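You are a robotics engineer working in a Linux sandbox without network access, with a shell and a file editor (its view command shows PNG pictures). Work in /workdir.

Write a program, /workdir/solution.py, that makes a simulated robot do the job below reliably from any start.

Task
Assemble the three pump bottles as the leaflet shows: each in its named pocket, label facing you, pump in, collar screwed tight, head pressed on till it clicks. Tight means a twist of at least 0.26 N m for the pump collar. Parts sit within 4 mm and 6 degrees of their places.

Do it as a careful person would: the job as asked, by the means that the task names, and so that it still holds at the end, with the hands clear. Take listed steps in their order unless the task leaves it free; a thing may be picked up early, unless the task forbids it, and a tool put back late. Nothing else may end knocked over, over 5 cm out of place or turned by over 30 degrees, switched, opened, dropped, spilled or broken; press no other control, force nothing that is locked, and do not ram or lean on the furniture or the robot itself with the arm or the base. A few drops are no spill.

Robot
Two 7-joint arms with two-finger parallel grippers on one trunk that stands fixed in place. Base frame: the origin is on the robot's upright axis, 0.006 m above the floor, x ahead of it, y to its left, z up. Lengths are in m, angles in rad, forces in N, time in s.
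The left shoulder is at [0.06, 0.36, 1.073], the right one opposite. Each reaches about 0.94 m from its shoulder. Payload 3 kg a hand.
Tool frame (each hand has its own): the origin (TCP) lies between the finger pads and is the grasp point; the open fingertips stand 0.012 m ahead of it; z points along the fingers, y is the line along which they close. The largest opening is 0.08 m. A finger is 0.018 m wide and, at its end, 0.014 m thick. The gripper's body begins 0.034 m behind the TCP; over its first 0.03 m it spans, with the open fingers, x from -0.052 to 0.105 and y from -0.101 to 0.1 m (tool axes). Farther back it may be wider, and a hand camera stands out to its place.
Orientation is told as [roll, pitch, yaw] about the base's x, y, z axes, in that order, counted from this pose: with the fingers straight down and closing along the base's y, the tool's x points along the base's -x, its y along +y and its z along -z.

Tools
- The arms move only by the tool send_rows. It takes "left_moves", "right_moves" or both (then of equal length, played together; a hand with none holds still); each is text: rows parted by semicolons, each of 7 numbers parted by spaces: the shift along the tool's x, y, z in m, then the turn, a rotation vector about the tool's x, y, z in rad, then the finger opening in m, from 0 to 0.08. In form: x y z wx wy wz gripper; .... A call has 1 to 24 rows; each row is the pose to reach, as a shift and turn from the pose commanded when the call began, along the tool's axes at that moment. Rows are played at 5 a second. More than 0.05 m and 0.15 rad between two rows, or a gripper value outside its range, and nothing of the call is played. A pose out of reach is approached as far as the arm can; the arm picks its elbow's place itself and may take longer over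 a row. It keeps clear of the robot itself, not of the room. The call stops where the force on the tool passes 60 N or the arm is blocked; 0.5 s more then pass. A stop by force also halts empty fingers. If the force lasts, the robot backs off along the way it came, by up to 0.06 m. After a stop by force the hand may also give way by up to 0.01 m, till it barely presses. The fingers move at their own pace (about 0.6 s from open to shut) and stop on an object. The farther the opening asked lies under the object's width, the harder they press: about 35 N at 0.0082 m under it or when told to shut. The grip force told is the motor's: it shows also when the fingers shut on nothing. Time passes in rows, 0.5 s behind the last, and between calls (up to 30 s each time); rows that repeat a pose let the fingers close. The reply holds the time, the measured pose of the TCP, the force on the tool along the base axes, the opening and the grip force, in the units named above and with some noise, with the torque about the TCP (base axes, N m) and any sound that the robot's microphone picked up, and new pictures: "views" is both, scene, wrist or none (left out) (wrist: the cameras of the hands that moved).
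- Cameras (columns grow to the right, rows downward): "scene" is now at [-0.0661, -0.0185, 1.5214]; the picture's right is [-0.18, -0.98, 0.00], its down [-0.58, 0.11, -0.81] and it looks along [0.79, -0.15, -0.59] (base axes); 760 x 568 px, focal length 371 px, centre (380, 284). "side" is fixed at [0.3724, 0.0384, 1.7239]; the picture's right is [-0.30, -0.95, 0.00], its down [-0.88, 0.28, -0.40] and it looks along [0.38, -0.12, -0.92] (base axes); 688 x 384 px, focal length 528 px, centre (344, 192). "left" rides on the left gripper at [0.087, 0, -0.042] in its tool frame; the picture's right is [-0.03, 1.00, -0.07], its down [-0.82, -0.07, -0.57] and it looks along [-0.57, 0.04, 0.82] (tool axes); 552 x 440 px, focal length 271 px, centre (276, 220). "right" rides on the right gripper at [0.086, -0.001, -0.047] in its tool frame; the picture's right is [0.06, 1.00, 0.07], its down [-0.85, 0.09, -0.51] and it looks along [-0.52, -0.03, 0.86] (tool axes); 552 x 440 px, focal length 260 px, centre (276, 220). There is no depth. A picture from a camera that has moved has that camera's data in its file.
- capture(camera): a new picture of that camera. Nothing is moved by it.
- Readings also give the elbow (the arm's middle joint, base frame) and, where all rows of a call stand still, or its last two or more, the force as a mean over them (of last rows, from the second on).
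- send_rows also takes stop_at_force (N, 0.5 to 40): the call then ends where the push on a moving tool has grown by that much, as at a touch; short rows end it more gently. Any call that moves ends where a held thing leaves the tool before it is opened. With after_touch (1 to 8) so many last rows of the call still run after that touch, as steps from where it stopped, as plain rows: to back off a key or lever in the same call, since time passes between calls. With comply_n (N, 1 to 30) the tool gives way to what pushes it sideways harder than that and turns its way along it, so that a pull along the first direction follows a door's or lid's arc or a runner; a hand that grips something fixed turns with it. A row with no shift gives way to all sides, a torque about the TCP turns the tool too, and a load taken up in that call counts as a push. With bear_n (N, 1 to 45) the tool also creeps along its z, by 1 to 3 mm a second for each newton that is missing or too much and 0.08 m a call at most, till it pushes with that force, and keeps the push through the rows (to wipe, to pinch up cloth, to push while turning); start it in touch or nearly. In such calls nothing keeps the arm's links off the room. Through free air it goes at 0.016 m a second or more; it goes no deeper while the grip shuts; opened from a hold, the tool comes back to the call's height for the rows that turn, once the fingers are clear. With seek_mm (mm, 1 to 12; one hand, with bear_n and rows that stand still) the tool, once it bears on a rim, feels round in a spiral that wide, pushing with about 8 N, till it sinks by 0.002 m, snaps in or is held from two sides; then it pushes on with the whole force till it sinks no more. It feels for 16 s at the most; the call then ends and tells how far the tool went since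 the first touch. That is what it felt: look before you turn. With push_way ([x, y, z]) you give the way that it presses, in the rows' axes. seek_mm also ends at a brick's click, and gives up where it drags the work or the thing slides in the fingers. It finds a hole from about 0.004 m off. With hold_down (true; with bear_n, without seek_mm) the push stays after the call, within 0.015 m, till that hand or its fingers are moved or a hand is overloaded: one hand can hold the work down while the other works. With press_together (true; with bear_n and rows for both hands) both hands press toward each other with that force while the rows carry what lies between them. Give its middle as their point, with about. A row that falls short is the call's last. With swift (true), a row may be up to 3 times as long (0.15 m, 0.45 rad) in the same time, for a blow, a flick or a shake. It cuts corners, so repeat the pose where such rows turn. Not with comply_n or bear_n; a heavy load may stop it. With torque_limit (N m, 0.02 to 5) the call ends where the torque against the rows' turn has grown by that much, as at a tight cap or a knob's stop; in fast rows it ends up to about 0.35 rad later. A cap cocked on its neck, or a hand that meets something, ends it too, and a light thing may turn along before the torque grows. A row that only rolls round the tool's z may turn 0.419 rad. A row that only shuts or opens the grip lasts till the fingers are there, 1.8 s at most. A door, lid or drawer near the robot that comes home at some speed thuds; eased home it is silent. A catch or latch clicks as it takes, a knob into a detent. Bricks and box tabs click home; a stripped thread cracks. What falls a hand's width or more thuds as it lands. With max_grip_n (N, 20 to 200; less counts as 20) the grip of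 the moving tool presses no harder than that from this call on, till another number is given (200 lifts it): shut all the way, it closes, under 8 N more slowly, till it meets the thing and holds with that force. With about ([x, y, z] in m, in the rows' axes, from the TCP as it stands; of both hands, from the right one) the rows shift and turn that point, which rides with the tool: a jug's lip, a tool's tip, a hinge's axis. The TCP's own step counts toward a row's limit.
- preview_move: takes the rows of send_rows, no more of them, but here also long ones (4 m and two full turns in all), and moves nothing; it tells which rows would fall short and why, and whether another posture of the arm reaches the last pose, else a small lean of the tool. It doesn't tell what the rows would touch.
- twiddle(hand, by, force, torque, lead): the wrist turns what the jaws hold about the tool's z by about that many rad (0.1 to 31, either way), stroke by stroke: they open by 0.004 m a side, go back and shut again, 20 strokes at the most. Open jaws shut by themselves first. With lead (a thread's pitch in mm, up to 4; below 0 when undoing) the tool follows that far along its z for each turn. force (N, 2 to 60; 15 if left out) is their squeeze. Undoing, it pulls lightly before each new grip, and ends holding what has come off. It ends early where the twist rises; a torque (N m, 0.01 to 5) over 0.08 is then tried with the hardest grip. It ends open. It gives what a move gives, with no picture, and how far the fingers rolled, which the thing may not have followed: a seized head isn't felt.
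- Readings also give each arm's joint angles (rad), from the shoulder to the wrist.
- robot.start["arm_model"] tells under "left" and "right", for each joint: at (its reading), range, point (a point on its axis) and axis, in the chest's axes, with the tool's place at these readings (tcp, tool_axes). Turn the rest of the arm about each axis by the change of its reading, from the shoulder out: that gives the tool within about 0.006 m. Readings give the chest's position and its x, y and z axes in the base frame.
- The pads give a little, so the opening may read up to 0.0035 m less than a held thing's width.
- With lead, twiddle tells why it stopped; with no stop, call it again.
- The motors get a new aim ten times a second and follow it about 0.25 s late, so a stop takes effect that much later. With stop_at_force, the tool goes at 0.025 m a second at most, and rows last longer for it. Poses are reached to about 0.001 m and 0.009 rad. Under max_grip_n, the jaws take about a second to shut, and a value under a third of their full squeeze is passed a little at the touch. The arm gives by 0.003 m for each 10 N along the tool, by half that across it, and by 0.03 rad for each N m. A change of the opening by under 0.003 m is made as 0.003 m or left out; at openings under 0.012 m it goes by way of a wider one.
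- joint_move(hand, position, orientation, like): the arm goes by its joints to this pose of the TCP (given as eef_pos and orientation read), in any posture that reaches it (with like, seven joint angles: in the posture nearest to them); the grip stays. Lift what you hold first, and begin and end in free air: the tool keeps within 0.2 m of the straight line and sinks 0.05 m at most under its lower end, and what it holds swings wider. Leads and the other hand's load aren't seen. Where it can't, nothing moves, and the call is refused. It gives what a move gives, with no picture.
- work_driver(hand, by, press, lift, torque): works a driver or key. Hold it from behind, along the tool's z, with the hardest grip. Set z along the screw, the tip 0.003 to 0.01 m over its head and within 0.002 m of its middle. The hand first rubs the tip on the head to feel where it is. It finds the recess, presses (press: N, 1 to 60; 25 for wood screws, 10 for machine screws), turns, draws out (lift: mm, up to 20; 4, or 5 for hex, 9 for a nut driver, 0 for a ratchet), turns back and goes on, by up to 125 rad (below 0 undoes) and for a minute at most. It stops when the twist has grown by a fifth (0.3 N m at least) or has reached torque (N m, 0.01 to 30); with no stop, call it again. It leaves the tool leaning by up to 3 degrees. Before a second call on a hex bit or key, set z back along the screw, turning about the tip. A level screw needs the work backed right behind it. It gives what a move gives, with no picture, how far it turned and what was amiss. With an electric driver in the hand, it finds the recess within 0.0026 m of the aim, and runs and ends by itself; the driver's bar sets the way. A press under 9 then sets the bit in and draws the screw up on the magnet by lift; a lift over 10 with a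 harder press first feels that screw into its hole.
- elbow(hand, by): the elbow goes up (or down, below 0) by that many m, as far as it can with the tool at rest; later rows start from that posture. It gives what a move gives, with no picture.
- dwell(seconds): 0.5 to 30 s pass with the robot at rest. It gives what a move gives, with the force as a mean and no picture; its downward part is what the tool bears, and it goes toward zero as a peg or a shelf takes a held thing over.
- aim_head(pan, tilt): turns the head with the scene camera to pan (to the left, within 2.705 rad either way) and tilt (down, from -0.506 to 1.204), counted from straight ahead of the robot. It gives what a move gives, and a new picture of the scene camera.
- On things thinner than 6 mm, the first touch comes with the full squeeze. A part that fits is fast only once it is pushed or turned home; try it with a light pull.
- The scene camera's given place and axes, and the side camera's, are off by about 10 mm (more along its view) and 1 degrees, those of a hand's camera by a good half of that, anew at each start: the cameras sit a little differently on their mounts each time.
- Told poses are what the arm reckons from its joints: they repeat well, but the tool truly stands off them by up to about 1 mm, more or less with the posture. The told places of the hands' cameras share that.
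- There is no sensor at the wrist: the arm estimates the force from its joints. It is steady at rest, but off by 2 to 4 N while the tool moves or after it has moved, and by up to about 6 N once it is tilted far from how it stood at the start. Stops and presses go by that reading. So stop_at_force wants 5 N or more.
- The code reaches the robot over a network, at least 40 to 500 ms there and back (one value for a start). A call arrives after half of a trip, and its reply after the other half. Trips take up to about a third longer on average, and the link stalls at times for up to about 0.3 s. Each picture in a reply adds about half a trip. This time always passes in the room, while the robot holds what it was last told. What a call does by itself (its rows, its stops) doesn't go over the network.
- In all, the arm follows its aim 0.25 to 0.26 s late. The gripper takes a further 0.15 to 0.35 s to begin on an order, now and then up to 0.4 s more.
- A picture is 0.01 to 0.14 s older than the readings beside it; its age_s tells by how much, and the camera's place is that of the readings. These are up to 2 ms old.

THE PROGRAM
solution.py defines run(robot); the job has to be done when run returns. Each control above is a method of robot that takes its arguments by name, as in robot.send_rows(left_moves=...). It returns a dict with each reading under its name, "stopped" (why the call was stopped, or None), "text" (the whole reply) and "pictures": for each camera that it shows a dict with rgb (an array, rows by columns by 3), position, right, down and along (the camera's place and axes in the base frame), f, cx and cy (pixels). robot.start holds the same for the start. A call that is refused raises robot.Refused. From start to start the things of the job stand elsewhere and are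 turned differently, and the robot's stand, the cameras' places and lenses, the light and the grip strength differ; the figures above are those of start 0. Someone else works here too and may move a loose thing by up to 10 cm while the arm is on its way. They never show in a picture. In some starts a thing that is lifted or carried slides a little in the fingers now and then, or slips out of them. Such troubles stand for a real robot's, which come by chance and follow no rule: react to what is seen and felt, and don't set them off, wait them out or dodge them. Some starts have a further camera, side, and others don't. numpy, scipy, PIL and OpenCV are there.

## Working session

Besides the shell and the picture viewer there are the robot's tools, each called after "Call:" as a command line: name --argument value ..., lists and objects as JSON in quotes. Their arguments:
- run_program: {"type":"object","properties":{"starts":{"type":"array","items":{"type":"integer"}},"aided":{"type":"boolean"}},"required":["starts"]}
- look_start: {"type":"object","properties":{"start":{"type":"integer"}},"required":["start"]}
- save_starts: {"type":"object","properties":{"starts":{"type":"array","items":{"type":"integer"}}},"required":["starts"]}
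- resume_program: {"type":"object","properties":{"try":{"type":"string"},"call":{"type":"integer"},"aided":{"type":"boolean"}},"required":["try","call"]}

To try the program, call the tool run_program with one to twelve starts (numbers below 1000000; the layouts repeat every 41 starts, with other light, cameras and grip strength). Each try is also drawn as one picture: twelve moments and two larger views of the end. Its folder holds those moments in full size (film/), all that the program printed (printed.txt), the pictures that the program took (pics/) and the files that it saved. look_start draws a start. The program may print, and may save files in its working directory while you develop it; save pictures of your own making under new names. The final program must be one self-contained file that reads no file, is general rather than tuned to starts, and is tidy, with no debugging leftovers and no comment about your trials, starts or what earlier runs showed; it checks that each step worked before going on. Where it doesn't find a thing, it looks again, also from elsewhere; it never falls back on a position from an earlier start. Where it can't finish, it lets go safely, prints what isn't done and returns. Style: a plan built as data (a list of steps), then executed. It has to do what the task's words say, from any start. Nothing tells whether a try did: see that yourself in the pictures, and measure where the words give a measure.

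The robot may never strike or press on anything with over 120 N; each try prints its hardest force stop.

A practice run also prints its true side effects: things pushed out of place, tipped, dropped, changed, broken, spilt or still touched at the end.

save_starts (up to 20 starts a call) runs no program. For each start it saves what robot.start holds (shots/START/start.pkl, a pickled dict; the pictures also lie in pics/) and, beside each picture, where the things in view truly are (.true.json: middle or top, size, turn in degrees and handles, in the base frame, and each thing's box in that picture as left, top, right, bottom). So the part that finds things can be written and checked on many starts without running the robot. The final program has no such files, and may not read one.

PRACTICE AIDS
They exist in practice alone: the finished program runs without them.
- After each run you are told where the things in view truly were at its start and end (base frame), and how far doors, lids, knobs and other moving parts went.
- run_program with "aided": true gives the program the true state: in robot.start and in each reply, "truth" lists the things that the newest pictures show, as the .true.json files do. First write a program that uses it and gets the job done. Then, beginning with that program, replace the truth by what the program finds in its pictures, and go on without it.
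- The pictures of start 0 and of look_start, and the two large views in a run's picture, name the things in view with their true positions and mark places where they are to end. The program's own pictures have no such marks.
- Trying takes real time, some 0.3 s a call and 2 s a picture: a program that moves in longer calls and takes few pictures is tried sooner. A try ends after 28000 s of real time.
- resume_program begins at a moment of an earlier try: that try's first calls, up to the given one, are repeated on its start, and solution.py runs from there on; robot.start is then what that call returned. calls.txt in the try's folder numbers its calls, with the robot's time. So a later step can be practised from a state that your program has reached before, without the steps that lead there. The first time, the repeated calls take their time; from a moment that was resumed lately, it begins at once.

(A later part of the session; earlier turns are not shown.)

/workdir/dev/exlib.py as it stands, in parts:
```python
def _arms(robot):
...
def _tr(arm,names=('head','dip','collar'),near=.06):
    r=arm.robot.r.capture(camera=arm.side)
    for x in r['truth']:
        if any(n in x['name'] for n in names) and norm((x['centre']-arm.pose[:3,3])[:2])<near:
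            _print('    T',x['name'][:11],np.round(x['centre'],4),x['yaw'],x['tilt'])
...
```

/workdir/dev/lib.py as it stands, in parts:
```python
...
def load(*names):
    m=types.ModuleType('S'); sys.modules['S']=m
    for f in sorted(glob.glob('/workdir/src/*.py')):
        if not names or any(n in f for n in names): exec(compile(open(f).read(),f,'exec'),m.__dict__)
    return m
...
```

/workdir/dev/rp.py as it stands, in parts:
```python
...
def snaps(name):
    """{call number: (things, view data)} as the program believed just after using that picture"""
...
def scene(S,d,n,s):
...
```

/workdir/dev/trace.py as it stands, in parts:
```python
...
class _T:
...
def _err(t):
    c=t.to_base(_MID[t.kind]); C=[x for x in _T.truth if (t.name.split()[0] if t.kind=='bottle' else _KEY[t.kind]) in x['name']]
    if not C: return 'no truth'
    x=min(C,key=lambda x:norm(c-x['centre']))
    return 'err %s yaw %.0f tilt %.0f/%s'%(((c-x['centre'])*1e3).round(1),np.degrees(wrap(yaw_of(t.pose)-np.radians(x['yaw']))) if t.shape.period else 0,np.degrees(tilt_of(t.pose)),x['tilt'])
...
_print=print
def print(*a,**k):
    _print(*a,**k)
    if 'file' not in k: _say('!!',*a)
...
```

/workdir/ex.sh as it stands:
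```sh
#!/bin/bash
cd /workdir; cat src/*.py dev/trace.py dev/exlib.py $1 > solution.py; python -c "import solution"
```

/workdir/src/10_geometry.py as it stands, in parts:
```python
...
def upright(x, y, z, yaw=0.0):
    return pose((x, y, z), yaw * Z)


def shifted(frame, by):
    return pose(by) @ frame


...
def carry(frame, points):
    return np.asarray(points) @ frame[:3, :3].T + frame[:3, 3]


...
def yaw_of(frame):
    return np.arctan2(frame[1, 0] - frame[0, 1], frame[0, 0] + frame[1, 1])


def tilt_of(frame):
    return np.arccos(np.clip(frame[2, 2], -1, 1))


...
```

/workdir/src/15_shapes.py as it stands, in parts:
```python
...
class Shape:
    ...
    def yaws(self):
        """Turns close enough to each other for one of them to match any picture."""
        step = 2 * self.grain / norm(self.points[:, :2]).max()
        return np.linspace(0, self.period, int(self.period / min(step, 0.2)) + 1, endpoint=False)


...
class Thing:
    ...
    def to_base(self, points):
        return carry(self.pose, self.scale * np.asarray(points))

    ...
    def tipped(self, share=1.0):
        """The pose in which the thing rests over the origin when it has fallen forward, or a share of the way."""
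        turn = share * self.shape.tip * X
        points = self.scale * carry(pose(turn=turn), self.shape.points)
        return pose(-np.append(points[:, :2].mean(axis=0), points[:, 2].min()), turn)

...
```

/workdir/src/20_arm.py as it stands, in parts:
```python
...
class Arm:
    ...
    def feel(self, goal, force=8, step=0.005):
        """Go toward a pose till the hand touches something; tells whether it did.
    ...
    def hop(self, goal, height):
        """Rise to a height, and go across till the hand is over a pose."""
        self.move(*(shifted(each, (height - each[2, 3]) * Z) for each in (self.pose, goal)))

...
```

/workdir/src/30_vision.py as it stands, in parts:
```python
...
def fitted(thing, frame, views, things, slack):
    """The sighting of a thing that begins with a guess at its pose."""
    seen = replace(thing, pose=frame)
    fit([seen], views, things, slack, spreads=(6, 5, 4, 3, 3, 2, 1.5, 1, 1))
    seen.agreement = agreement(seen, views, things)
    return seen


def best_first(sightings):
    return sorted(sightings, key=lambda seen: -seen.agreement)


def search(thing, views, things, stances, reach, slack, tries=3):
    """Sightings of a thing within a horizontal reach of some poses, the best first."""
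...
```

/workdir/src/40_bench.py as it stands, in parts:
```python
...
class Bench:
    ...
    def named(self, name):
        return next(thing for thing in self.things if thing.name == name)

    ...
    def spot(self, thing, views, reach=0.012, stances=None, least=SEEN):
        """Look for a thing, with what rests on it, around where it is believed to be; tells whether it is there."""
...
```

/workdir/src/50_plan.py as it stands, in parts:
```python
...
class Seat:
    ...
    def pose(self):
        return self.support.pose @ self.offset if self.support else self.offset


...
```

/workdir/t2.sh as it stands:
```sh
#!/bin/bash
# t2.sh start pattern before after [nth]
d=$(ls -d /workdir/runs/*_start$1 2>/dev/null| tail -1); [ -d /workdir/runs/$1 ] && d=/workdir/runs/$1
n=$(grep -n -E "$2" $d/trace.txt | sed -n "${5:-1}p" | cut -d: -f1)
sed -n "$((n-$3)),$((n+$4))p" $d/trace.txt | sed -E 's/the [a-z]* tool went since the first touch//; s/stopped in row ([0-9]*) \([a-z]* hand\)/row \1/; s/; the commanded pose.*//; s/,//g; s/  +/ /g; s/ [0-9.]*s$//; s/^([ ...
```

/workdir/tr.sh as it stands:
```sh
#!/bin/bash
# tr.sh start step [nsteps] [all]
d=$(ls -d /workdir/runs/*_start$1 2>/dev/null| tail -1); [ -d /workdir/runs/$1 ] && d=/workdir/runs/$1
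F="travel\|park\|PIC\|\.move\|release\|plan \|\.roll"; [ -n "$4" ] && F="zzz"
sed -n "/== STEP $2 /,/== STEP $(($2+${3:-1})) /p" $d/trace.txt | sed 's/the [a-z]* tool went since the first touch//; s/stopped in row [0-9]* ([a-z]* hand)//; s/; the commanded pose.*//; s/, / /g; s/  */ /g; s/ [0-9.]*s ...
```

Call:
resume_program --try "061_start311" --call 570 --aided true

```text
start 311: the program ran to its end; ended at 949 s after 20 calls; force stops 0; side effects: pump head is still touched; picture: runs/065_start311/film.png
truly, at the start (base frame, m): stone bottle holder middle [0.759, 0.211, 0.761], turned -94.0 degrees; brown shampoo bottle middle [0.613, 0.458, 0.804], turned 134.0 degrees; pump with dip tube middle [0.771, 0.005, 0.823], turned -84.0 degrees; green conditioner bottle middle [0.642, 0.608, 0.804], turned -107.0 degrees; pump with dip tube middle [0.791, -0.063, 0.823], turned 33.0 degrees; blue body wash bottle middle [0.746, 0.52, 0.804], turned -164.0 degrees; pump with dip tube middle [0.812, -0.13, 0.823], turned -156.0 degrees; pump collar middle [0.723, -0.002, 0.757], turned 158.0 degrees; pump head middle [0.664, -0.046, 0.759], turned -18.0 degrees; pump collar middle [0.727, -0.058, 0.757], turned 50.0 degrees; pump head middle [0.679, -0.119, 0.759], turned 62.0 degrees; pump collar middle [0.754, -0.121, 0.757], turned -63.0 degrees; pump head middle [0.676, -0.169, 0.759], turned -62.0 degrees; pump tray middle [0.733, -0.081, 0.801], turned -73.0 degrees
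truly, at the end (base frame, m): stone bottle holder middle [0.614, 0.17, 0.761], turned -88.0 degrees; brown shampoo bottle middle [0.611, 0.248, 0.808], turned -88.0 degrees; pump with dip tube middle [0.617, 0.091, 0.829], turned -85.0 degrees; green conditioner bottle middle [0.618, 0.171, 0.81], turned -88.0 degrees; pump with dip tube middle [0.611, 0.248, 0.829], turned 67.0 degrees; blue body wash bottle middle [0.617, 0.091, 0.808], turned -88.0 degrees; pump with dip tube middle [0.62, 0.171, 0.83], turned -121.0 degrees; pump collar middle [0.617, 0.091, 0.859], turned -127.0 degrees; pump head middle [0.599, 0.247, 0.898], turned -86.0 degrees; pump collar middle [0.623, 0.171, 0.861], turned 121.0 degrees; pump head middle [0.68, -0.119, 0.759], turned 62.0 degrees; pump collar middle [0.611, 0.248, 0.859], turned 24.0 degrees; pump head middle [0.609, 0.173, 0.891], turned -94.0 degrees; pump tray middle [0.733, -0.081, 0.801], turned -73.0 degrees; bottle tray middle [0.678, 0.543, 0.752], turned -95.0 degrees
right [0.6124 0.1708 0.9155] [0.006 0.002 0.037] 0.0224
    T pump with d [0.614 0.17  0.829] -122.0 0
    T pump collar [0.614 0.17  0.859] 121.0 0
    T pump head [0.6   0.17  0.907] -87.0 0
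1 936.0 r feel [0.6123, 0.1709, 0.9154] [0.007, -0.002, 0.036] F [-0.8, -0.2, 3.0] M 0.22 w 0.0224 43
    T pump with d [0.614 0.17  0.829] -122.0 0
    T pump head [0.6   0.171 0.907] -87.0 1
2 937.6 r feel [0.6123, 0.1708, 0.9153] [0.009, -0.005, 0.036] F [-0.4, -0.5, 9.1] M 0.19 w 0.0224 42
    T pump with d [0.614 0.17  0.829] -122.0 0
    T pump head [0.6   0.171 0.907] -87.0 1
3 939.7 r feel [0.6123, 0.1709, 0.9153] [0.011, -0.011, 0.037] F [-0.5, -0.5, 15.9] M 0.18 w 0.0224 43
    T pump with d [0.614 0.17  0.829] -122.0 0
    T pump head [0.6   0.171 0.906] -87.0 1
4 941.9 r feel [0.6128, 0.1712, 0.9153] [0.009, -0.003, 0.037] F [-2.1, -3.3, 33.4] M 0.24 w 0.0224 43
    T pump with d [0.614 0.17  0.829] -122.0 0
    T pump head [0.6   0.171 0.906] -87.0 1
5 944.6 r feel [0.6091, 0.1707, 0.8956] [0.005, 0.002, 0.038] F [-6.2, -4.3, 27.6] M 0.12 w 0.023 43
    T pump with d [0.619 0.171 0.83 ] -121.0 5
    T pump head [0.608 0.173 0.891] -94.0 61
6 946.0 r feel [0.6092, 0.1706, 0.8954] [0.007, 0.0, 0.04] F [-6.5, -2.9, 28.6] M 0.11 w 0.023 44
    T pump with d [0.619 0.171 0.83 ] -121.0 5
    T pump head [0.608 0.173 0.891] -94.0 61
7 947.5 r feel [0.6095, 0.1706, 0.8953] [0.009, -0.002, 0.04] F [-7.4, -1.9, 31.5] M 0.13 w 0.023 43
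    T pump with d [0.62  0.171 0.83 ] -121.0 5
    T pump head [0.608 0.173 0.891] -94.0 62
8 949.1 r feel [0.61, 0.1708, 0.8954] [0.011, -0.004, 0.04] F [-8.7, -3.4, 36.3] M 0.12 w 0.023 44
    T pump with d [0.62  0.171 0.83 ] -121.0 5
    T pump head [0.609 0.173 0.891] -94.0 62
```

```bash
cd /workdir; cat > dev/y3.py <<'E'
def run(robot):
    A=_arms(robot); arm=min(A,key=lambda a:a.pose[2,3]); _T.f=None
    p=arm.pose; z0=p[2,3]
    def touch(x,y,f,step=.002):
        t=shifted(p,np.array([x-p[0,3],y-p[1,3],-.016])); arm.hop(t,z0+.003); arm.feel(t,f,step)
        return '%.1f,%.1f:%.1f%s'%((arm.pose[0,3]-.614)*1e3,(arm.pose[1,3]-.17)*1e3,(z0-arm.pose[2,3])*1e3,'*' if 'snap' in str(arm.reply.get('heard')) else '')
    for f in (6,14):
        for y in (-1.3,0,1.3):
            _print(f,y,'  '.join(touch(.614+x*.001,.17+y*.001,f) for x in (-3,-2,-1,0,1,2,3)))
        _tr(arm,('head','dip'))
    _print('rim',touch(.614,.1745,6),touch(.614,.1655,6),touch(.614,.1745,14),touch(.614,.1655,14))
E
./ex.sh dev/y3.py; cat > dev/hm.py <<'E'
import sys,re,glob,numpy as np
for a in sys.argv[1:]:
    p,s,step=a.split(':'); T=open(f'/workdir/runs/{p}_start{s}/trace.txt').read(); t=T.split(f'== STEP {step} ')[1].split('== STEP')[0]
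    P=[(m[1],np.array(m[2].split(','),float)*1e3,np.array(m[3].split(','),float)) for m in re.finditer(r'\n\d+ \S+ . \S*(touch|shove).feel \[(.*?)\] \[(.*?)\]',t)]
    g=np.mean([x[1] for x in P[1:22]],0); y=P[0][2][2]; R=np.array([[np.cos(y),np.sin(y)],[-np.sin(y),np.cos(y)]])
    med=np.median([x[1][2] for x in P[1:22]]); Q=[(*(R@(x[1]-g)[:2]),med-x[1][2]) for x in P]
    print(a,'rim %.1f'%Q[0][2],'then',' '.join('%.1f,%.1f:%.1f'%q for q in Q[22:]))
    G=sorted(Q[1:22],key=lambda q:q[1])
    for i in range(3): print('   ','  '.join('%4.1f,%4.1f:%4.1f'%q for q in sorted(G[7*i:7*i+7])))
E
python dev/hm.py 047:255:17 047:255:20 047:264:20 050:273:17 051:275:17 051:275:20 055:287:14 055:287:17 055:287:20 062:311:17 062:311:20
```

```text
047:255:17 rim -0.1 then -0.7,0.5:0.3 0.3,1.4:8.9
    -3.5,-1.3:-0.2  -2.4,-1.1:-0.2  -1.7,-1.1: 0.0   0.3,-1.7:-0.1   1.2,-1.3: 0.0   2.3,-1.6:-0.2   4.5,-0.8: 0.0
    -3.5, 0.6:-0.1  -2.1,-0.1: 0.4  -1.0, 0.1: 0.4   0.1, 0.4: 0.2   1.2,-0.2: 0.1   2.9,-0.2:-0.2   3.6,-0.6: 0.1
    -4.7, 1.1:-0.1  -2.9, 1.6: 0.0  -2.1, 1.2: 0.3   0.8, 2.0: 0.2   0.9, 1.3: 0.2   3.0, 0.7: 0.0   3.1, 1.1:-0.1
047:255:20 rim 0.0 then -0.0,-0.2:1.0 -0.6,-0.5:9.0
    -3.3,-1.7:-0.3  -2.8,-1.3: 0.0  -0.7,-1.2: 0.6  -0.2,-1.4: 0.7   1.3,-0.5: 0.7   2.5,-1.4: 0.0   3.9,-1.5:-0.1
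    -4.3, 0.4:-0.2  -3.8, 0.5: 0.0  -2.8,-0.1: 0.0  -1.4, 0.3: 0.6  -0.9, 0.5: 0.6   1.6,-0.4: 0.6   2.5, 0.1: 0.2
    -2.8, 1.2: 0.0  -0.5, 1.2: 0.5   0.0, 0.6: 0.8   1.4, 1.5: 0.5   2.7, 0.9: 0.0   3.7, 0.6:-0.1   3.9, 1.5: 0.0
047:264:20 rim -0.2 then 0.0,0.9:0.1 1.4,0.1:12.6
    -3.8,-1.4:-0.1  -2.7,-0.9:-0.3  -1.3,-1.4:-0.4  -0.9,-1.6: 0.6   1.3,-1.2: 0.1   2.5,-0.9:-0.3   5.0,-1.3:-0.4
    -3.8, 0.6: 0.0  -3.2, 0.2:-0.2  -1.6,-0.1: 0.0   0.3, 0.5: 0.6   1.6, 0.2: 0.5   1.8, 0.1: 0.2   4.0,-0.3:-0.3
    -4.9, 1.1:-0.1  -2.2, 0.7: 0.1  -0.9, 0.7: 0.1   0.5, 1.4: 0.3   1.8, 1.0: 0.3   2.9, 1.2:-0.4   3.8, 1.3:-0.3
050:273:17 rim 0.0 then 2.4,-0.1:0.3 1.3,-0.7:8.6
    -3.2,-1.8:-0.2  -2.2,-1.3:-0.2  -1.1,-0.9:-0.2   0.3,-0.8: 0.5   1.3,-1.5: 0.3   2.3,-1.4: 0.5   4.3,-1.5: 0.1
    -4.3, 0.1:-0.2  -2.5,-0.0:-0.1  -1.3,-0.3:-0.2   0.4, 0.1: 0.4   1.5,-0.3: 0.3   2.1, 0.2: 0.7   3.2, 0.0: 0.4
    -4.0, 2.2:-0.2  -2.3, 1.3: 0.0  -1.6, 1.2: 0.0  -0.3, 1.3: 0.0   1.1, 0.8: 0.4   2.4, 1.5: 0.1   4.0, 1.1: 0.0
051:275:17 rim 0.1 then 0.2,1.6:0.2 -0.2,0.6:10.7
    -3.6,-1.1:-0.1  -3.3,-1.1: 0.0  -2.7,-1.1: 0.1  -1.0,-1.5:-0.1  -0.1,-1.7: 0.3   2.0,-1.2:-0.1   3.7,-1.0:-0.3
    -3.2, 0.7: 0.0  -1.6, 0.2:-0.1   0.9,-0.8: 0.2   1.4,-0.1: 0.4   3.1,-0.3:-0.1   3.2,-0.9: 0.0   4.5, 0.6: 0.0
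    -4.2, 1.6: 0.0  -2.0, 0.9: 0.2  -1.1, 1.0: 0.3  -0.3, 1.7: 0.5   0.2, 0.8: 0.1   1.8, 1.8: 0.2   2.2, 1.6: 0.3
051:275:20 rim -0.1 then -0.2,-0.6:0.0 0.3,0.4:12.2
    -3.4,-1.3:-0.1  -2.5,-2.1:-0.1  -1.2,-1.0:-0.1  -0.1,-1.1: 0.0   1.4,-2.2:-0.1   3.1,-1.0: 0.0   3.8,-1.1:-0.2
    -4.2, 0.3:-0.3  -2.4, 0.4: 0.0  -0.9,-0.8: 0.0   0.6, 0.2: 0.5   2.2, 0.3: 0.5   2.9, 0.7: 0.3   3.6, 0.2:-0.1
    -4.3, 1.0: 0.1  -3.3, 0.7:-0.3  -1.6, 1.3: 0.0  -0.3, 0.7: 0.4   0.8, 1.0: 0.1   1.9, 2.3: 0.2   3.9, 1.6:-0.2
055:287:14 rim 0.0 then 2.0,0.3:0.0 0.9,-0.3:8.4
    -4.1,-1.3:-0.3  -2.6,-1.3: 0.1  -1.5,-1.9: 0.0   1.1,-0.9: 0.3   1.2,-0.8: 0.3   3.1,-1.9:-0.1   4.0,-1.3:-0.2
    -4.1, 0.3: 0.0  -3.5, 0.3:-0.3  -2.3,-0.0: 0.0   0.6, 0.6: 0.3   1.5, 0.0: 0.4   2.2, 0.4: 0.1   4.0,-0.3: 0.0
    -4.2, 0.9:-0.1  -3.2, 1.0: 0.0  -1.0, 1.5: 0.1  -0.1, 1.3: 0.2   1.5, 0.9: 0.2   2.6, 1.4:-0.2   4.3, 1.1:-0.2
055:287:17 rim 0.0 then 1.4,0.6:0.4 1.4,-0.8:8.4
    -3.2,-0.7:-0.5  -2.6,-1.9:-0.1  -1.6,-1.1: 0.0  -0.6,-1.3:-0.1   1.7,-1.0: 0.6   2.8,-1.4: 0.2   3.8,-1.6: 0.1
    -4.5, 0.3:-0.3  -2.4,-0.2:-0.4  -0.6, 0.6: 0.4   0.1, 0.0: 0.3   1.7,-0.4: 0.6   2.6,-0.1: 0.4   4.4,-0.5:-0.1
    -4.6, 1.6:-0.3  -2.7, 1.3:-0.2  -1.9, 1.7:-0.2  -0.1, 1.3: 0.1   1.1, 0.9: 0.4   2.8, 1.4: 0.1   4.0, 1.1:-0.1
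055:287:20 rim -0.2 then -0.3,0.6:0.3 -0.5,-0.1:8.3
    -3.5,-1.0: 0.1  -3.0,-2.0:-0.2  -0.9,-1.1: 0.3  -0.2,-0.7: 0.4   1.5,-1.0: 0.3   1.7,-1.2: 0.0   4.4,-0.7:-0.3
    -3.8, 0.1: 0.0  -2.4, 0.1:-0.2  -1.4, 0.6: 0.3   0.6, 0.0: 0.4   1.4,-0.6: 0.1   2.9,-0.4:-0.2   3.7, 0.7: 0.0
    -4.0, 1.0:-0.1  -2.4, 1.0:-0.1  -2.0, 1.3: 0.1   0.5, 0.7: 0.5   0.6, 1.1: 0.4   2.6, 1.2:-0.3   3.9, 0.8:-0.3
062:311:17 rim -0.2 then 0.8,-0.1:0.6 0.3,-0.4:9.5
    -3.0,-2.0: 0.0  -2.7,-1.2:-0.1  -1.6,-1.4: 0.0   0.1,-0.6: 0.7   1.5,-1.6:-0.3   2.9,-1.2: 0.0   3.9,-0.9:-0.1
    -3.2, 0.3:-0.1  -2.5, 0.5: 0.1  -0.9, 0.4: 0.5  -0.5, 0.3: 0.6   0.6,-0.2: 0.5   2.9,-0.4:-0.2   3.6,-0.2:-0.2
    -4.0, 0.6: 0.0  -3.1, 1.5:-0.1  -1.6, 1.7: 0.3   0.9, 0.6: 0.2   1.6, 1.4: 0.2   2.1, 1.1: 0.1   2.9, 1.2:-0.1
062:311:20 rim -0.2 then 0.9,-0.2:0.3 1.0,1.0:8.3
    -4.2,-1.4: 0.0  -2.3,-1.3:-0.1  -1.1,-1.9: 0.0  -0.7,-0.8: 0.4   0.9,-1.6: 0.0   2.5,-1.4:-0.1   4.0,-1.2:-0.1
    -3.7, 0.5: 0.0  -2.9, 0.5:-0.2  -1.0,-0.5: 0.4   0.6, 0.2: 0.2   1.0, 0.3: 0.4   2.6, 0.3:-0.3   3.4,-0.6:-0.4
    -3.3, 1.7: 0.2  -2.7, 1.0:-0.1  -1.6, 0.6: 0.3   0.6, 1.9: 0.3   1.5, 1.2: 0.3   2.7, 1.1: 0.0   3.5, 1.6:-0.1
```

Call:
resume_program --try "061_start311" --call 570 --aided true

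```text
start 311: the program ran to its end; ended at 1091 s after 97 calls; force stops 0; side effects: pump head is still touched; picture: runs/066_start311/film.png
truly, at the start (base frame, m): stone bottle holder middle [0.759, 0.211, 0.761], turned -94.0 degrees; brown shampoo bottle middle [0.613, 0.458, 0.804], turned 134.0 degrees; pump with dip tube middle [0.771, 0.005, 0.823], turned -84.0 degrees; green conditioner bottle middle [0.642, 0.608, 0.804], turned -107.0 degrees; pump with dip tube middle [0.791, -0.063, 0.823], turned 33.0 degrees; blue body wash bottle middle [0.746, 0.52, 0.804], turned -164.0 degrees; pump with dip tube middle [0.812, -0.13, 0.823], turned -156.0 degrees; pump collar middle [0.723, -0.002, 0.757], turned 158.0 degrees; pump head middle [0.664, -0.046, 0.759], turned -18.0 degrees; pump collar middle [0.727, -0.058, 0.757], turned 50.0 degrees; pump head middle [0.679, -0.119, 0.759], turned 62.0 degrees; pump collar middle [0.754, -0.121, 0.757], turned -63.0 degrees; pump head middle [0.676, -0.169, 0.759], turned -62.0 degrees; pump tray middle [0.733, -0.081, 0.801], turned -73.0 degrees
truly, at the end (base frame, m): stone bottle holder middle [0.614, 0.17, 0.761], turned -88.0 degrees; brown shampoo bottle middle [0.611, 0.248, 0.808], turned -88.0 degrees; pump with dip tube middle [0.617, 0.091, 0.829], turned -85.0 degrees; green conditioner bottle middle [0.615, 0.17, 0.808], turned -88.0 degrees; pump with dip tube middle [0.61, 0.248, 0.829], turned 67.0 degrees; blue body wash bottle middle [0.617, 0.091, 0.808], turned -88.0 degrees; pump with dip tube middle [0.615, 0.171, 0.829], turned -121.0 degrees; pump collar middle [0.617, 0.091, 0.859], turned -126.0 degrees; pump head middle [0.598, 0.247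, 0.898], turned -85.0 degrees; pump collar middle [0.615, 0.17, 0.859], turned 122.0 degrees; pump head middle [0.68, -0.119, 0.759], turned 62.0 degrees; pump collar middle [0.611, 0.248, 0.859], turned 24.0 degrees; pump head middle [0.602, 0.162, 0.906], turned -78.0 degrees; pump tray middle [0.733, -0.081, 0.801], turned -73.0 degrees; bottle tray middle [0.678, 0.543, 0.752], turned -95.0 degrees
6 -1.3 -2.5,-1.1:0.2  -2.1,-0.9:0.4  -1.7,-1.4:0.2  0.1,-0.9:0.8  1.1,-1.1:0.7  1.8,-1.2:0.7  2.3,-1.7:0.3
6 0 -2.6,-0.2:0.3  -1.9,-1.1:0.3  -0.4,0.5:1.0  -0.6,-0.5:0.4  0.0,-0.5:0.6  2.4,-0.2:0.7  2.2,0.0:0.7
6 1.3 -3.0,0.7:0.1  -2.7,1.4:0.3  -0.7,1.2:0.5  -1.3,0.8:0.8  0.7,1.4:0.8  2.2,0.8:0.7  2.7,1.5:0.3
    T pump with d [0.614 0.17  0.829] -121.0 0
    T pump head [0.604 0.169 0.906] -78.0 1
14 -1.3 -3.5,-3.0:0.7  -2.0,-1.3:0.5  -0.7,-1.2:0.5  0.0,-2.1:0.4  0.3,-1.7:0.6  2.2,-0.9:1.3  2.1,-3.3:0.5
14 0 -3.6,0.4:0.7  -1.8,-0.4:0.6  -1.8,-0.5:0.6  0.2,-0.7:1.8  0.6,0.1:1.7  1.7,-0.4:1.5  2.4,-0.4:0.3
14 1.3 -2.9,0.1:0.6  -3.2,1.8:0.5  -0.8,1.3:0.5  -0.1,0.6:1.7  1.3,1.0:1.2  1.8,0.7:1.4  2.9,1.5:0.5
    T pump with d [0.615 0.171 0.829] -121.0 0
    T pump head [0.605 0.169 0.907] -78.0 2
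rim -1.4,3.0:0.4 0.5,-5.7:0.3 0.0,5.0:0.4 0.0,-5.5:0.8
```

```bash
cd /workdir; grep -n "SEEN *[,=]" src/*.py | head -3; sed -n '/^class Thing/,/^$^$/p' src/15_shapes.py | head -70; sed -n '/^def search/,/^def [a-z]/p' src/30_vision.py src/40_bench.py | head -50; grep -n "^LYING\|^STANDING\|^COCKED\|^HELD_\|^ON_AXIS\|^FLOATING" -A1 src/*.py; cat dev/lib.py | head -50; cat runs/061_start314/pics/505_right.json
```

```text
src/40_bench.py:5:SEEN, CLEARLY_SEEN = 0.42, 0.65
src/60_hands.py:82:        for least in (CLEARLY_SEEN if part.shape is HOLDER else SEEN, SEEN, SEEN, SEEN):
class Thing:
    name: str
    shape: Shape
    pose: np.ndarray = field(default_factory=pose)
    scale: float = 1.0
    rests_on: object = None
    agreement: float = 0.0
    lost: bool = False
    blank_sides: object = 0.0
    failed_grips: tuple = ()

    @property
    def kind(self):
        return self.name.split()[-1]

    @property
    def at(self):
        return self.pose[:3, 3]

    @property
    def lying(self):
        return tilt_of(self.pose) > 0.7

    def to_base(self, points):
        return carry(self.pose, self.scale * np.asarray(points))

    def to_own(self, points):
        return (points - self.at) @ self.pose[:3, :3] / self.scale

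    def tipped(self, share=1.0):
        """The pose in which the thing rests over the origin when it has fallen forward, or a share of the way."""
        turn = share * self.shape.tip * X
        points = self.scale * carry(pose(turn=turn), self.shape.points)
        return pose(-np.append(points[:, :2].mean(axis=0), points[:, 2].min()), turn)

    def joined(self, others):
        """This thing and others as one body."""
        prisms = [prism.moved(pose(self.to_own(other.at), turn_of(inverse(self.pose) @ other.pose)))
                  for other in others for prism in other.shape.prisms]
        return replace(self, shape=Shape(*self.shape.prisms, *prisms)) if others else self

    def hides(self, eye, points):
        eye, points = self.to_own(eye), self.to_own(points)
        rays = unit(points - eye)
        hidden = np.zeros(len(points), bool)
        for prism in self.shape.prisms:
            toward = prism.centre - eye
            near = (rays @ toward) ** 2 > toward @ toward - prism.radius ** 2
            if near.any():
                hidden[near] |= prism.hides(eye, points[near])
        return hidden

    def outline(self, eye):
        """The edges that face the eye, in the base frame; only those on the silhouette keep their paint."""
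        edges = self.shape.edges
        rays = unit(self.to_own(eye) - edges["point"])
        facing = np.sum(dot(edges["faces"], rays[:, None]) > 0, axis=1)
        across = np.cross(edges["direction"], rays)
        shown = ((facing == 1) | ((facing == 2) & edges["sharp"])) & (norm(across) > 0.15)
        edges, across = edges[shown], unit(across[shown])
        outward = np.sign(dot(across, edges["faces"].sum(axis=1)))[:, None]
        edges["point"] = self.to_base(edges["point"] + edges["rounding"][:, None] * outward * across)
        edges["direction"] = outward * edges["direction"] @ self.pose[:3, :3].T
        edges["paint"] *= facing[shown] == 1
        return edges[~self.hides(eye, edges["point"])]
def search(thing, views, things, stances, reach, slack, tries=3):
    """Sightings of a thing within a horizontal reach of some poses, the best first."""
    count = int(np.ceil(reach / thing.shape.grain))
    steps = thing.shape.grain * np.arange(-count, count + 1)
    shifts = steps[:, None, None] * X + steps[:, None] * Y
    strips = np.array_split(np.arange(len(steps)), int(np.ceil(reach / 0.08)))
    scores = np.zeros((len(stances), len(steps), len(steps)))
    for (index, stance), view, rows, columns in itertools.product(enumerate(stances), views, strips, strips):
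        tile = np.ix_(rows, columns)
        middle = shifts[tile].mean(axis=(0, 1))
        edges = replace(thing, pose=shifted(stance, middle)).outline(view.eye)
        edges = edges[edges["paint"] > 0]
        edges = edges[np.linspace(0, len(edges) - 1, 40).astype(int)]
        scores[index][tile] += view.contrasts(edges, shifts[tile] - middle).mean(axis=-1)
    best = scores.max(axis=0)
    peaks = np.argwhere((best == ndimage.maximum_filter(best, 5)) & (best > 0.25 * best.max()))
    sightings = []
    for peak in sorted(peaks, key=lambda peak: -best[tuple(peak)])[:tries]:
        around = norm(shifts - shifts[tuple(peak)]) < 2 * thing.shape.grain
        nearby = scores[:, around]
        guesses = [shifted(stances[index], shifts[around][nearby[index].argmax()])
                   for index in np.argsort(-nearby.max(axis=1))[:6]]
        sightings.append(best_first(fitted(thing, guess, views, things, slack) for guess in guesses)[0])
    return best_first(sightings)


# ---------------------------------------------------------------- what is known of the table

SEEN, CLEARLY_SEEN = 0.42, 0.65
STANDING = np.diag((0.02, 0.02, 0, 0, 0, 0.3))
LYING = np.diag((0.02, 0.02, 0.005, 0.2, 0.2, 0.3))
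FLOATING = np.diag((0.03, 0.03, 0.02, 0, 0, 0.3))
ON_AXIS = np.diag((0.0001, 0.0001, 0.01, 0, 0, 0.1))
COCKED = np.diag((0.0005, 0.0005, 0.001, 0.1, 0.1, 0.1))
HELD_FIRM = np.diag((0, 0.0005, 0.003, 0, 0, 0))
HELD_PUSHED = np.diag((0.003, 0.0005, 0.003, 0, 0, 0))
HELD_TURNED = np.diag((0.0002, 0.0005, 0.003, 0.01, 0.1, 0.1))
MOUNT_SLACK = (0.005, 0.007)
CELL = 0.005
GROUND = np.stack(np.meshgrid(np.arange(0.4, 1.1, CELL), np.arange(-0.6, 0.8, CELL), 0, indexing="ij"), -1)[:, :, 0]


def ground_cells(points):
src/40_bench.py:6:STANDING = np.diag((0.02, 0.02, 0, 0, 0, 0.3))
src/40_bench.py:7:LYING = np.diag((0.02, 0.02, 0.005, 0.2, 0.2, 0.3))
src/40_bench.py:8:FLOATING = np.diag((0.03, 0.03, 0.02, 0, 0, 0.3))
src/40_bench.py:9:ON_AXIS = np.diag((0.0001, 0.0001, 0.01, 0, 0, 0.1))
src/40_bench.py:10:COCKED = np.diag((0.0005, 0.0005, 0.001, 0.1, 0.1, 0.1))
src/40_bench.py:11:HELD_FIRM = np.diag((0, 0.0005, 0.003, 0, 0, 0))
src/40_bench.py:12:HELD_PUSHED = np.diag((0.003, 0.0005, 0.003, 0, 0, 0))
src/40_bench.py:13:HELD_TURNED = np.diag((0.0002, 0.0005, 0.003, 0.01, 0.1, 0.1))
src/40_bench.py-14-MOUNT_SLACK = (0.005, 0.007)
import sys,glob,pickle,numpy as np,cv2,types
np.set_printoptions(precision=4,suppress=True,linewidth=170)
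def load(*names):
    m=types.ModuleType('S'); sys.modules['S']=m
    for f in sorted(glob.glob('/workdir/src/*.py')):
        if not names or any(n in f for n in names): exec(compile(open(f).read(),f,'exec'),m.__dict__)
    return m
def runs(pat='01[89]'): return sorted(glob.glob(f'/workdir/runs/{pat}_start*/data.pkl'))
class FakeArm:
    def __init__(s,S,side,mount): s.S=S; s.side=side; s.told_mount=mount; s.mount_error=np.zeros(6); s.width=.08; s.held=None; s.balance=None
    @property
    def mount(s): return s.told_mount@s.S.pose(s.mount_error[:3],s.mount_error[3:])
def true_things(S,T):
    h=[t for t in T if 'holder' in t['name']][0]; k=h['size'][0]/.26; tz=(h['centre'][2]-.018*k+h['foot_top_z'][0]+h['foot_top_z'][1]-.036*k)/3
    out=[]
    for t in T:
        n=t['name']; x,y,z=t['centre']; a=np.radians(t['yaw'])
        if 'holder' in n: sh,z,n=S.HOLDER,tz,'holder'
        elif n.endswith('bottle'): sh,z,n=S.BOTTLES[n.split()[0]],z-.058*k,n.split()[0]+' bottle'
        elif 'dip' in n: sh,z,n=S.PUMP,tz+.12*k,'pump'
        elif 'collar' in n: sh,z,n=S.COLLAR,tz+.005*k,'collar'
        elif 'head' in n: sh,z,n=S.HEAD,tz+.005*k,'head'; x,y=np.array([x,y])+.01275*k*np.array([-np.sin(a),np.cos(a)])
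        elif n=='pump tray': sh,z=S.PUMP_TRAY,tz
        else: continue
        out.append(S.Thing(n,sh,S.upright(x,y,z,a),k))
    return out
def dataset(S,f):
    d=pickle.load(open(f,'rb')); arms={}; V=[]
    for l in d['log'][1::-1]+d['log'][2:]:
        a=arms.setdefault(l['side'],FakeArm(S,l['side'],l['mount'])); a.width=l['width']
        v=S.View(a,l['pic']); v.tag=l['tag']; v.rgb=l['pic']['rgb']; V.append(v)
    V[:2]=V[1::-1]
    return arms,V,true_things(S,d['things']),d
def overlay(S,v,things,allt=None,s=3,crop=None,size=None):
    im=cv2.resize(v.rgb[...,::-1],None,fx=s,fy=s,interpolation=cv2.INTER_CUBIC)
    for t in things:
        p=v.edges(t,allt or things)["point"]
        for q in v.project(p): cv2.circle(im,tuple(int(round(c)) for c in (q+.5)*s-.5),1,(255,0,255),-1)
    if crop is not None:
        c=(v.project(np.array(crop))*s).astype(int); w,h=size
        im=cv2.getRectSubPix(im,(w,h),(float(np.clip(c[0],0,im.shape[1]-1)),float(np.clip(c[1],0,im.shape[0]-1))))
    return cv2.rotate(im,cv2.ROTATE_180)
def grid(ims,cols,out='/workdir/view/a.png'):
    ims=list(ims)
    while len(ims)%cols: ims.append(np.zeros_like(ims[0]))
    cv2.imwrite(out,np.vstack([np.hstack(ims[i:i+cols]) for i in range(0,len(ims),cols)]))
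def calibrated(S,f):
    arms,V,T,d=dataset(S,f); m,P=pickle.load(open(f.replace('data','cal'),'rb'))
    for s in arms: arms[s].mount_error=m[s]
    for t,(p,k) in zip(T,P): t.pose,t.scale=p,k
{"position": [0.6064, -0.216, 0.8659], "right": [-0.5976, 0.8003, 0.0494], "down": [0.6865, 0.4789, 0.5472], "along": [0.4142, 0.361, -0.8355], "f": 289.3, "cx": 276.0, "cy": 220.0, "age_s": 0.046}
```

```bash
cd /workdir; ls runs/*/snaps.pkl | sed 's/runs.//; s/.snaps.pkl//; s/_start/:/' | tr '\n' ' '; cd dev; cat > mk.py <<'E'
import sys,rp
for a in sys.argv[1:]: rp.snaps(a)
E
export OMP_NUM_THREADS=1 OPENBLAS_NUM_THREADS=1; (timeout 550 python mk.py 062_start314 060_start304 060_start299 &  timeout 550 python mk.py 062_start311 060_start305 060_start303; wait)
```

```text
020:100 020:101 023:200 023:201 023:202 023:203 023:205 023:206 024:201 024:205 024:206 024:207 024:208 024:209 026:209 027:206 027:210 027:211 027:212 029:215 031:226 031:228 032:231 032:232 032:234 032:235 033:227 033:230 033:233 034:239 038:238 047:255 047:258 047:264 047:265 047:266 047:267 047:268 047:269 
```

```bash
cd /workdir/dev; cat > tp.py <<'E'
import sys,re,glob,json,pickle,os,numpy as np,cv2,rp
from lib import *
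S=load()
def both(B,h,V):
    O=[t for t in B.things if t is not h and not t.lost]; k=B.scale
    foot=B.table+S.TRAY_FLOOR*k; yaw=S.yaw_of(h.pose); top=h.to_base(S.HEAD_GRIP*S.Z)
    def at(p): return S.shifted(p,(top-S.carry(p,k*S.HEAD_GRIP*S.Z))*(1,1,0))
    up=at(S.upright(0,0,foot,yaw)); tp=at(S.upright(0,0,foot,yaw)@h.tipped())
    def best(p,sl): return S.best_first(S.search(h,V,O,[p],.012,sl,tries=1)+[S.fitted(h,S.pose(p[:3,3],t*S.Z)@S.pose(-p[:3,3])@p,V,O,sl) for t in (0,.12,-.12,.28,-.28)])[0]
    return best(up,S.STANDING),best(tp,S.STANDING),best(tp,S.LYING)
def show(tag,B,h,V):
    r=both(B,h,V); print(tag,'believed tilt %.0f'%np.degrees(S.tilt_of(h.pose)),'up %.2f tip %.2f free %.2f (%.0f)'%(*[x.agreement for x in r],np.degrees(S.tilt_of(r[2].pose))),'<<<'*bool(r[1].agreement>r[0].agreement-.05),flush=True); return r
def v314(n):
    d,sn=rp.snaps('062_start314'); s=[x for x in sn.values() if x['side']=='right' and not x['held']][-1]
    f=f'/workdir/runs/061_start314/pics/{n}_right'; s=dict(s,pic=dict(json.load(open(f+'.json')),file=f+'.png'),width=.08 if n in(508,510) else .0325)
    return rp.scene(S,d,0,s)
if __name__=='__main__':
  for a in sys.argv[1:]:
    if a=='314':
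        for ns in ((505,),(508,510),(512,),(514,)):
            V=[v314(n)[1] for n in ns]; B=v314(505)[0]; h=B.named('first head'); h.rests_on=None
            for t in B.things: t.lost=t.kind=='head'
            mid=S.upright(.672,-.16,B.table); k=B.scale
            ok=B.spot(h,V,.03,[[mid@S.upright(0,0,.005*k,y) for y in h.shape.yaws()]],0)
            show(f'314:{ns} {h.agreement:.2f}',B,h,V)
        continue
    d,sn=rp.snaps(a); L=open(d+'/trace.txt').read().split('\n')
    for i,l in enumerate(L):
        m=re.match(r'(\d+) PIC .*approach',l); h=m and re.match(r'\s+spot (\w+ head) True',L[i+1])
        if h and int(m[1]) in sn:
            B,v=rp.scene(S,d,0,sn[int(m[1])]); show(f'{a}:{m[1]}',B,B.named(h[1]),[v])
E
export OMP_NUM_THREADS=1 OPENBLAS_NUM_THREADS=1; python tp.py 314 062_start314 062_start311 060_start{304,299,305,303} 047_start{255,258,264,265,266,267,268,269}
```

```text
314:(505,) 0.36 believed tilt 0 up 0.38 tip 0.69 free 0.72 (36) <<<
314:(508, 510) 0.71 believed tilt 0 up 0.71 tip 0.82 free 0.84 (26) <<<
314:(512,) 0.34 believed tilt 0 up 0.63 tip 0.82 free 0.84 (25) <<<
314:(514,) 0.24 believed tilt 0 up 0.64 tip 0.82 free 0.87 (24) <<<
062_start314:425 believed tilt 0 up 0.67 tip 0.54 free 0.64 (8) 
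062_start314:451 believed tilt 0 up 0.72 tip 0.71 free 0.74 (1) <<<
062_start314:477 believed tilt 0 up 0.69 tip 0.63 free 0.64 (13) 
062_start311:440 believed tilt 0 up 0.81 tip 0.70 free 0.80 (2) 
062_start311:468 believed tilt 0 up 0.74 tip 0.72 free 0.76 (6) <<<
062_start311:535 believed tilt 0 up 0.78 tip 0.66 free 0.78 (1) 
060_start304:638 believed tilt 0 up 0.78 tip 0.61 free 0.78 (2) 
060_start304:665 believed tilt 0 up 0.60 tip 0.53 free 0.59 (1) 
060_start304:702 believed tilt 0 up 0.70 tip 0.68 free 0.68 (24) <<<
060_start304:717 believed tilt 0 up 0.80 tip 0.63 free 0.79 (3) 
060_start304:794 believed tilt 0 up 0.78 tip 0.62 free 0.78 (3) 
060_start299:623 believed tilt 0 up 0.58 tip 0.28 free 0.59 (2) 
060_start299:655 believed tilt 0 up 0.77 tip 0.77 free 0.77 (17) <<<
060_start299:680 believed tilt 0 up 0.82 tip 0.61 free 0.83 (3) 
060_start305:475 believed tilt 0 up 0.81 tip 0.73 free 0.80 (7) 
060_start305:500 believed tilt 0 up 0.74 tip 0.68 free 0.66 (25) 
060_start305:507 believed tilt 0 up 0.72 tip 0.65 free 0.73 (1) 
060_start305:533 believed tilt 0 up 0.78 tip 0.71 free 0.73 (14) 
060_start303:517 believed tilt 0 up 0.70 tip 0.45 free 0.70 (4) 
060_start303:558 believed tilt 0 up 0.84 tip 0.70 free 0.82 (2) 
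060_start303:583 believed tilt 0 up 0.76 tip 0.69 free 0.74 (8) 
047_start255:445 believed tilt 0 up 0.76 tip 0.75 free 0.74 (4) <<<
047_start255:471 believed tilt 0 up 0.69 tip 0.57 free 0.73 (8) 
047_start255:546 believed tilt 0 up 0.76 tip 0.69 free 0.75 (8) 
047_start258:694 believed tilt 0 up 0.74 tip 0.61 free 0.73 (8) 
047_start258:721 believed tilt 0 up 0.62 tip 0.45 free 0.61 (1) 
047_start258:746 believed tilt 0 up 0.79 tip 0.64 free 0.81 (3) 
047_start264:489 believed tilt 0 up 0.82 tip 0.77 free 0.79 (14) <<<
047_start264:513 believed tilt 0 up 0.76 tip 0.68 free 0.74 (17) 
047_start264:538 believed tilt 0 up 0.79 tip 0.71 free 0.76 (11) 
047_start265:510 believed tilt 0 up 0.76 tip 0.69 free 0.73 (5) 
047_start265:536 believed tilt 0 up 0.81 tip 0.62 free 0.81 (2) 
047_start265:565 believed tilt 0 up 0.65 tip 0.57 free 0.66 (1) 
047_start266:467 believed tilt 0 up 0.78 tip 0.71 free 0.79 (1) 
047_start266:493 believed tilt 0 up 0.58 tip 0.57 free 0.61 (1) <<<
047_start266:518 believed tilt 0 up 0.76 tip 0.69 free 0.77 (3) 
047_start267:470 believed tilt 0 up 0.76 tip 0.66 free 0.72 (13) 
047_start267:495 believed tilt 0 up 0.80 tip 0.65 free 0.78 (10) 
047_start267:508 believed tilt 0 up 0.75 tip 0.58 free 0.75 (1) 
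047_start267:533 believed tilt 0 up 0.80 tip 0.76 free 0.81 (28) <<<
047_start268:476 believed tilt 0 up 0.69 tip 0.55 free 0.69 (1) 
047_start268:507 believed tilt 0 up 0.81 tip 0.62 free 0.81 (2) 
047_start268:534 believed tilt 0 up 0.76 tip 0.69 free 0.76 (1) 
047_start269:533 believed tilt 0 up 0.73 tip 0.70 free 0.73 (7) <<<
047_start269:562 believed tilt 0 up 0.77 tip 0.65 free 0.79 (2) 
047_start269:588 believed tilt 0 up 0.79 tip 0.58 free 0.80 (3) 
```

```bash
cd /workdir; ./tr.sh 060_start304 20 | sed -E 's/push_onto_stem.//; s/ F \[.*\] M \S+//; s/ no truth//' | awk '/touch.feel/{printf "%s,%s,%s ", substr($5,4),substr($6,2),substr($7,4,3); t=1; next} {if(t)print ""; t=0; print}' | cut -c1-420; awk '{printf "%s:%s:%s ", $1,$2,substr($4,1,1)}' runs/061_start316/calls.txt | tr ' ' '\n' | sed -n '375,450p' | tr '\n' ' '; ./t2.sh 062_start311 "60 N" 12 4
```

```text
== STEP 20 put the right head on after call 697
702 spot first head True 0.70 moved [-0. -0. 0.] 0.1
704 1019.0 l take.reach.feel [0.5644 -0.1027 0.7634] [0.0 -0.002 3.135] w 0.0321 0
705 1020.2 l bring.take.grip [0.5644 -0.1028 0.7635] [0.0 -0.002 3.135] w 0.0 35
!! Trying to put the right head on: the fingers did not close on the first head.
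707 1024.8 l back_off.feel [0.5637 -0.1026 0.8333] [0.0 -0.002 3.133] w 0.026 0
709 spot first head False 0.00 moved [0. 0. 0.] 0.0
715 spot first head True 0.80 moved [ 49.3 -54.4 -0. ] -13.2
717 spot first head True 0.80 moved [-0. 0. 0.] -0.0
719 1052.3 r take.reach.feel [0.6122 -0.1588 0.7572] [0.002 -0.003 -0.229] w 0.0321 0
720 1053.5 r bring.take.grip [0.6122 -0.1589 0.7572] [0.002 -0.003 -0.229] w 0.0223 45
724 inhand first head 0.26 [0. 0. 0.] [-0. 0. -0.]
724 spot holder True 0.68 moved [-1.7 2. 0. ] -0.2
724 spot blue bottle True 0.64 moved [-0.2 -0.2 0. ] 0.0
6319,.0061,044 6317,.0106,038 6322,.0107,038 6302,.0098,046 6314,.0113,042 6319,.0096,038 6327,.0115,038 6324,.0088,04] 635,.0094,044 6302,.0115,043 6302,.0097,045 6287,.0092,044 6345,.0115,041 6339,.0086,043 6306,.0123,04] 629,.0095,036 6356,.0089,037 6277,.011,036 6356,.0114,035 
765 1120.0 r shove.feel [0.636 0.0115 0.9035] [-0.002 -0.001 3.018] w 0.022 45 TOUCH
766 1122.5 r shove.feel [0.6359 0.0117 0.9035] [-0.007 0.004 3.016] w 0.022 45 TOUCH
 axis second collar 0.58 [ 0. 0.2 -3.7] -0.0
6305,.006,035 6355,.0081,037 6279,.0122,036 6279,.01,038 6351,.0108,032 
779 1140.6 r shove.feel [0.6362 0.0113 0.9034] [-0.003 0.0 3.016] w 0.022 45 TOUCH
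780 1143.1 r shove.feel [0.6367 0.0115 0.9033] [-0.003 0.005 3.016] w 0.022 44 TOUCH
 axis second collar 0.49 [-0. 0.1 -4.8] -0.0
631,.0057,036 
!! Trying to put the right head on: the first head does not go onto the stem and is taken anew.
785 1150.5 r back_off.feel [0.6298 0.0054 0.9734] [0.009 -0.009 3.016] w 0.022 45
788 1159.2 r put.lower.feel [0.6141 -0.157 0.7563] [0.004 -0.005 -0.239] w 0.022 45 TOUCH
791 spot first head True 0.63 moved [ 0.8 -0.9 0. ] 11.7
794 spot first head True 0.78 moved [1.2 0.2 0. ] -0.4
796 1170.7 r take.reach.feel [0.6165 -0.158 0.7572] [0.002 0.003 -0.04] w 0.0321 0
797 1171.8 r bring.take.grip [0.6158 -0.1576 0.7574] [-0.003 -0.003 -0.042] w 0.0223 45
801 inhand first head 0.29 [-0. 0. 0.] [ 0. 0. -0.]
801 spot holder True 0.70 moved [0.4 1.7 0. ] 0.4
801 spot blue bottle True 0.69 moved [0. 0.2 0. ] 0.0
6322,.0083,047 633,.0123,037 
807 1191.0 r shove.feel [0.6332 0.0128 0.9031] [-0.005 0.002 3.023] w 0.0223 45 TOUCH
808 1193.5 r shove.feel [0.6327 0.0126 0.903] [-0.009 0.007 3.021] w 0.0223 45 TOUCH
 axis second collar 0.63 [ 0.1 0.4 -3.5] -0.0
6314,.0087,048 634,.0129,043 6315,.0127,04] 6326,.0134,043 6314,.0108,045 6342,.0134,043 6332,.0112,041 635,.0116,04] 631,.0133,044 6305,.0108,046 6308,.012,045 6344,.0133,043 6345,.0112,043 6304,.0128,045 6298,.0119,045 6362,.0113,045 628,.0131,047 636,.0133,045 6361,.0105,046 628,.0148,046 6285,.0117,046 6329,.0121,038 
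855 1259.2 r shove.feel [0.6329 0.0119 0.8958] [-0.005 -0.002 3.021] w 0.0223 45 heard: snap TOUCH
858 spot holder True 0.67 moved [0.4 0.2 0. ] -0.2
 axis first head 0.29 [-0. -0.1 1.1] 19.4
859 1264.3 r put.let_go.feel [0.6324 0.0125 0.8959] [0.004 -0.002 3.021] w 0.0482 0
860 1265.3 r put.let_go.feel [0.6406 0.0103 0.8958] [-0.005 -0.002 3.021] w 0.0482 0
862 spot holder True 0.67 moved [0.3 0. 0. ] 0.0
 axis first head 0.32 [ 0. -0.1 0.8] 1.2
863 1268.4 r put.let_go.feel [0.633 0.012 0.8961] [-0.005 -0.002 3.021] w 0.0482 0
864 1269.3 r put.let_go.feel [0.6245 0.013 0.8955] [-0.005 -0.002 3.021] w 0.0482 0
866 spot holder True 0.67 moved [0. 0.3 0. ] -0.0
 axis first head 0.28 [-0. -0.1 0.8] 16.9
!! Trying to put the right head on: the first head does not sit in its place.
867 1274.7 r back_off.feel [0.6335 0.0115 0.9842] [-0.005 -0.002 3.021] w 0.0482 0
873 spot holder True 0.62 moved [ 2.3 -2.3 0. ] -0.0
 axis first head 0.63 [ 0. 0.1 -0.6] -0.6
== STEP 21 press the right head home after call 873
375:614.0:s 376:616.6:s 377:617.7:s 378:619.9:s 379:621.6:s 380:622.9:s 381:623.9:s 382:624.8:s 383:625.7:s 384:625.9:c 385:627.1:s 386:628.1:s 387:629.0:s 388:629.1:c 389:630.4:s 390:631.3:s 391:632.1:s 392:632.3:c 393:633.5:s 394:634.4:s 395:635.3:s 396:635.4:c 397:636.6:s 398:637.5:s 399:638.3:s 400:638.5:c 401:639.8:s 402:640.6:s 403:641.5:s 404:641.7:c 405:642.9:s 406:643.8:s 407:644.6:s 408:644.8:c 409:646.0:s 410:646.8:s 411:647.7:s 412:647.8:c 413:649.8:s 414:650.0:c 415:651.6:s 416:653.7:s 417:655.6:s 418:656.9:s 419:657.8:s 420:658.7:s 421:659.5:s 422:659.7:c 423:661.0:s 424:662.4:s 425:663.8:s 426:667.2:s 427:668.5:s 428:668.6:c 429:669.9:s 430:672.8:s 431:674.6:s 432:676.0:s 433:676.9:s 434:677.8:s 435:678.6:s 436:678.8:c 437:680.0:s 438:680.9:s 439:681.7:s 440:681.9:c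 441:683.1:s 442:684.0:s 443:684.8:s 444:685.0:c 445:687.0:s 446:687.1:c 447:689.1:s 448:690.5:s 449:691.4:s 450:692.5:s 577 r hop.move [.6249 .0855 .9195] [.0 -.096 -.152] F [-1.4 -.3 -2.1] M .28 w .0221 43
578 r touch.feel [.6251 .0855 .9171] [-.002 -.096 -.152] F [.2 .1 .2] M .12 w .0221 43 TOUCH
579 r hop.move [.6175 .0854 .9196] [-.002 -.098 -.152] F [-.4 -1.1 -2.5] M .37 w .0221 43
580 r touch.feel [.6175 .0859 .9167] [.0 -.098 -.152] F [-1.1 -1.1 -1.1] M .26 w .0221 43 TOUCH
581 r hop.move [.6184 .0887 .9196] [-.003 -.089 -.161] F [1.0 -1.1 -3.2] M .22 w .0221 43
582 r touch.feel [.6188 .0888 .9165] [-.003 -.089 -.159] F [-1.0 -.8 -1.4] M .17 w .0221 43 TOUCH
583 r hop.move [.6253 .0847 .9201] [.0 -.096 -.159] F [-.4 .0 -.8] M .2 w .0221 43
584 r touch.feel [.6256 .0848 .9168] [-.002 -.096 -.159] F [.3 .6 -.7] M .28 w .0221 43 TOUCH
585 r hop.move [.6255 .0876 .9198] [.0 -.096 -.161] F [-.1 -.6 -1.6] M .2 w .0221 44
586 r touch.feel [.6256 .0877 .9168] [-.002 -.096 -.159] F [-.7 -.3 -1.1] M .24 w .0221 43 TOUCH
587 r hop.move [.6223 .0858 .9201] [.0 -.098 -.15] F [.4 -.8 -2.1] M .12 w .0221 43
588 r touch.feel [.6227 .0863 .9164] [.0 -.096 -.15] F [1.1 -.8 -.7] M .19 w .0221 43 TOUCH
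589 r shove.feel [.623 .0875 .9084] [.012 -.108 -.152] F [-2.5 .5 .5] M .19 w .0221 42 heard: snap row 15: the force on the tool passed its limit at 60 N (the readings are from after th
590 r let_go.release [.6229 .0872 .9076] [.012 -.108 -.152] F [1.7 -.6 -.3] M .08 w .0482 0
591 r let_go.move [.6227 .0874 .9262] [.012 -.108 -.152] F [-.3 -1.3 -3.3] M .14 w .0482 0
592 PIC right put.let_go.picture
 spot holder True .67 moved [.3 .4 . ] .5 no truth
```

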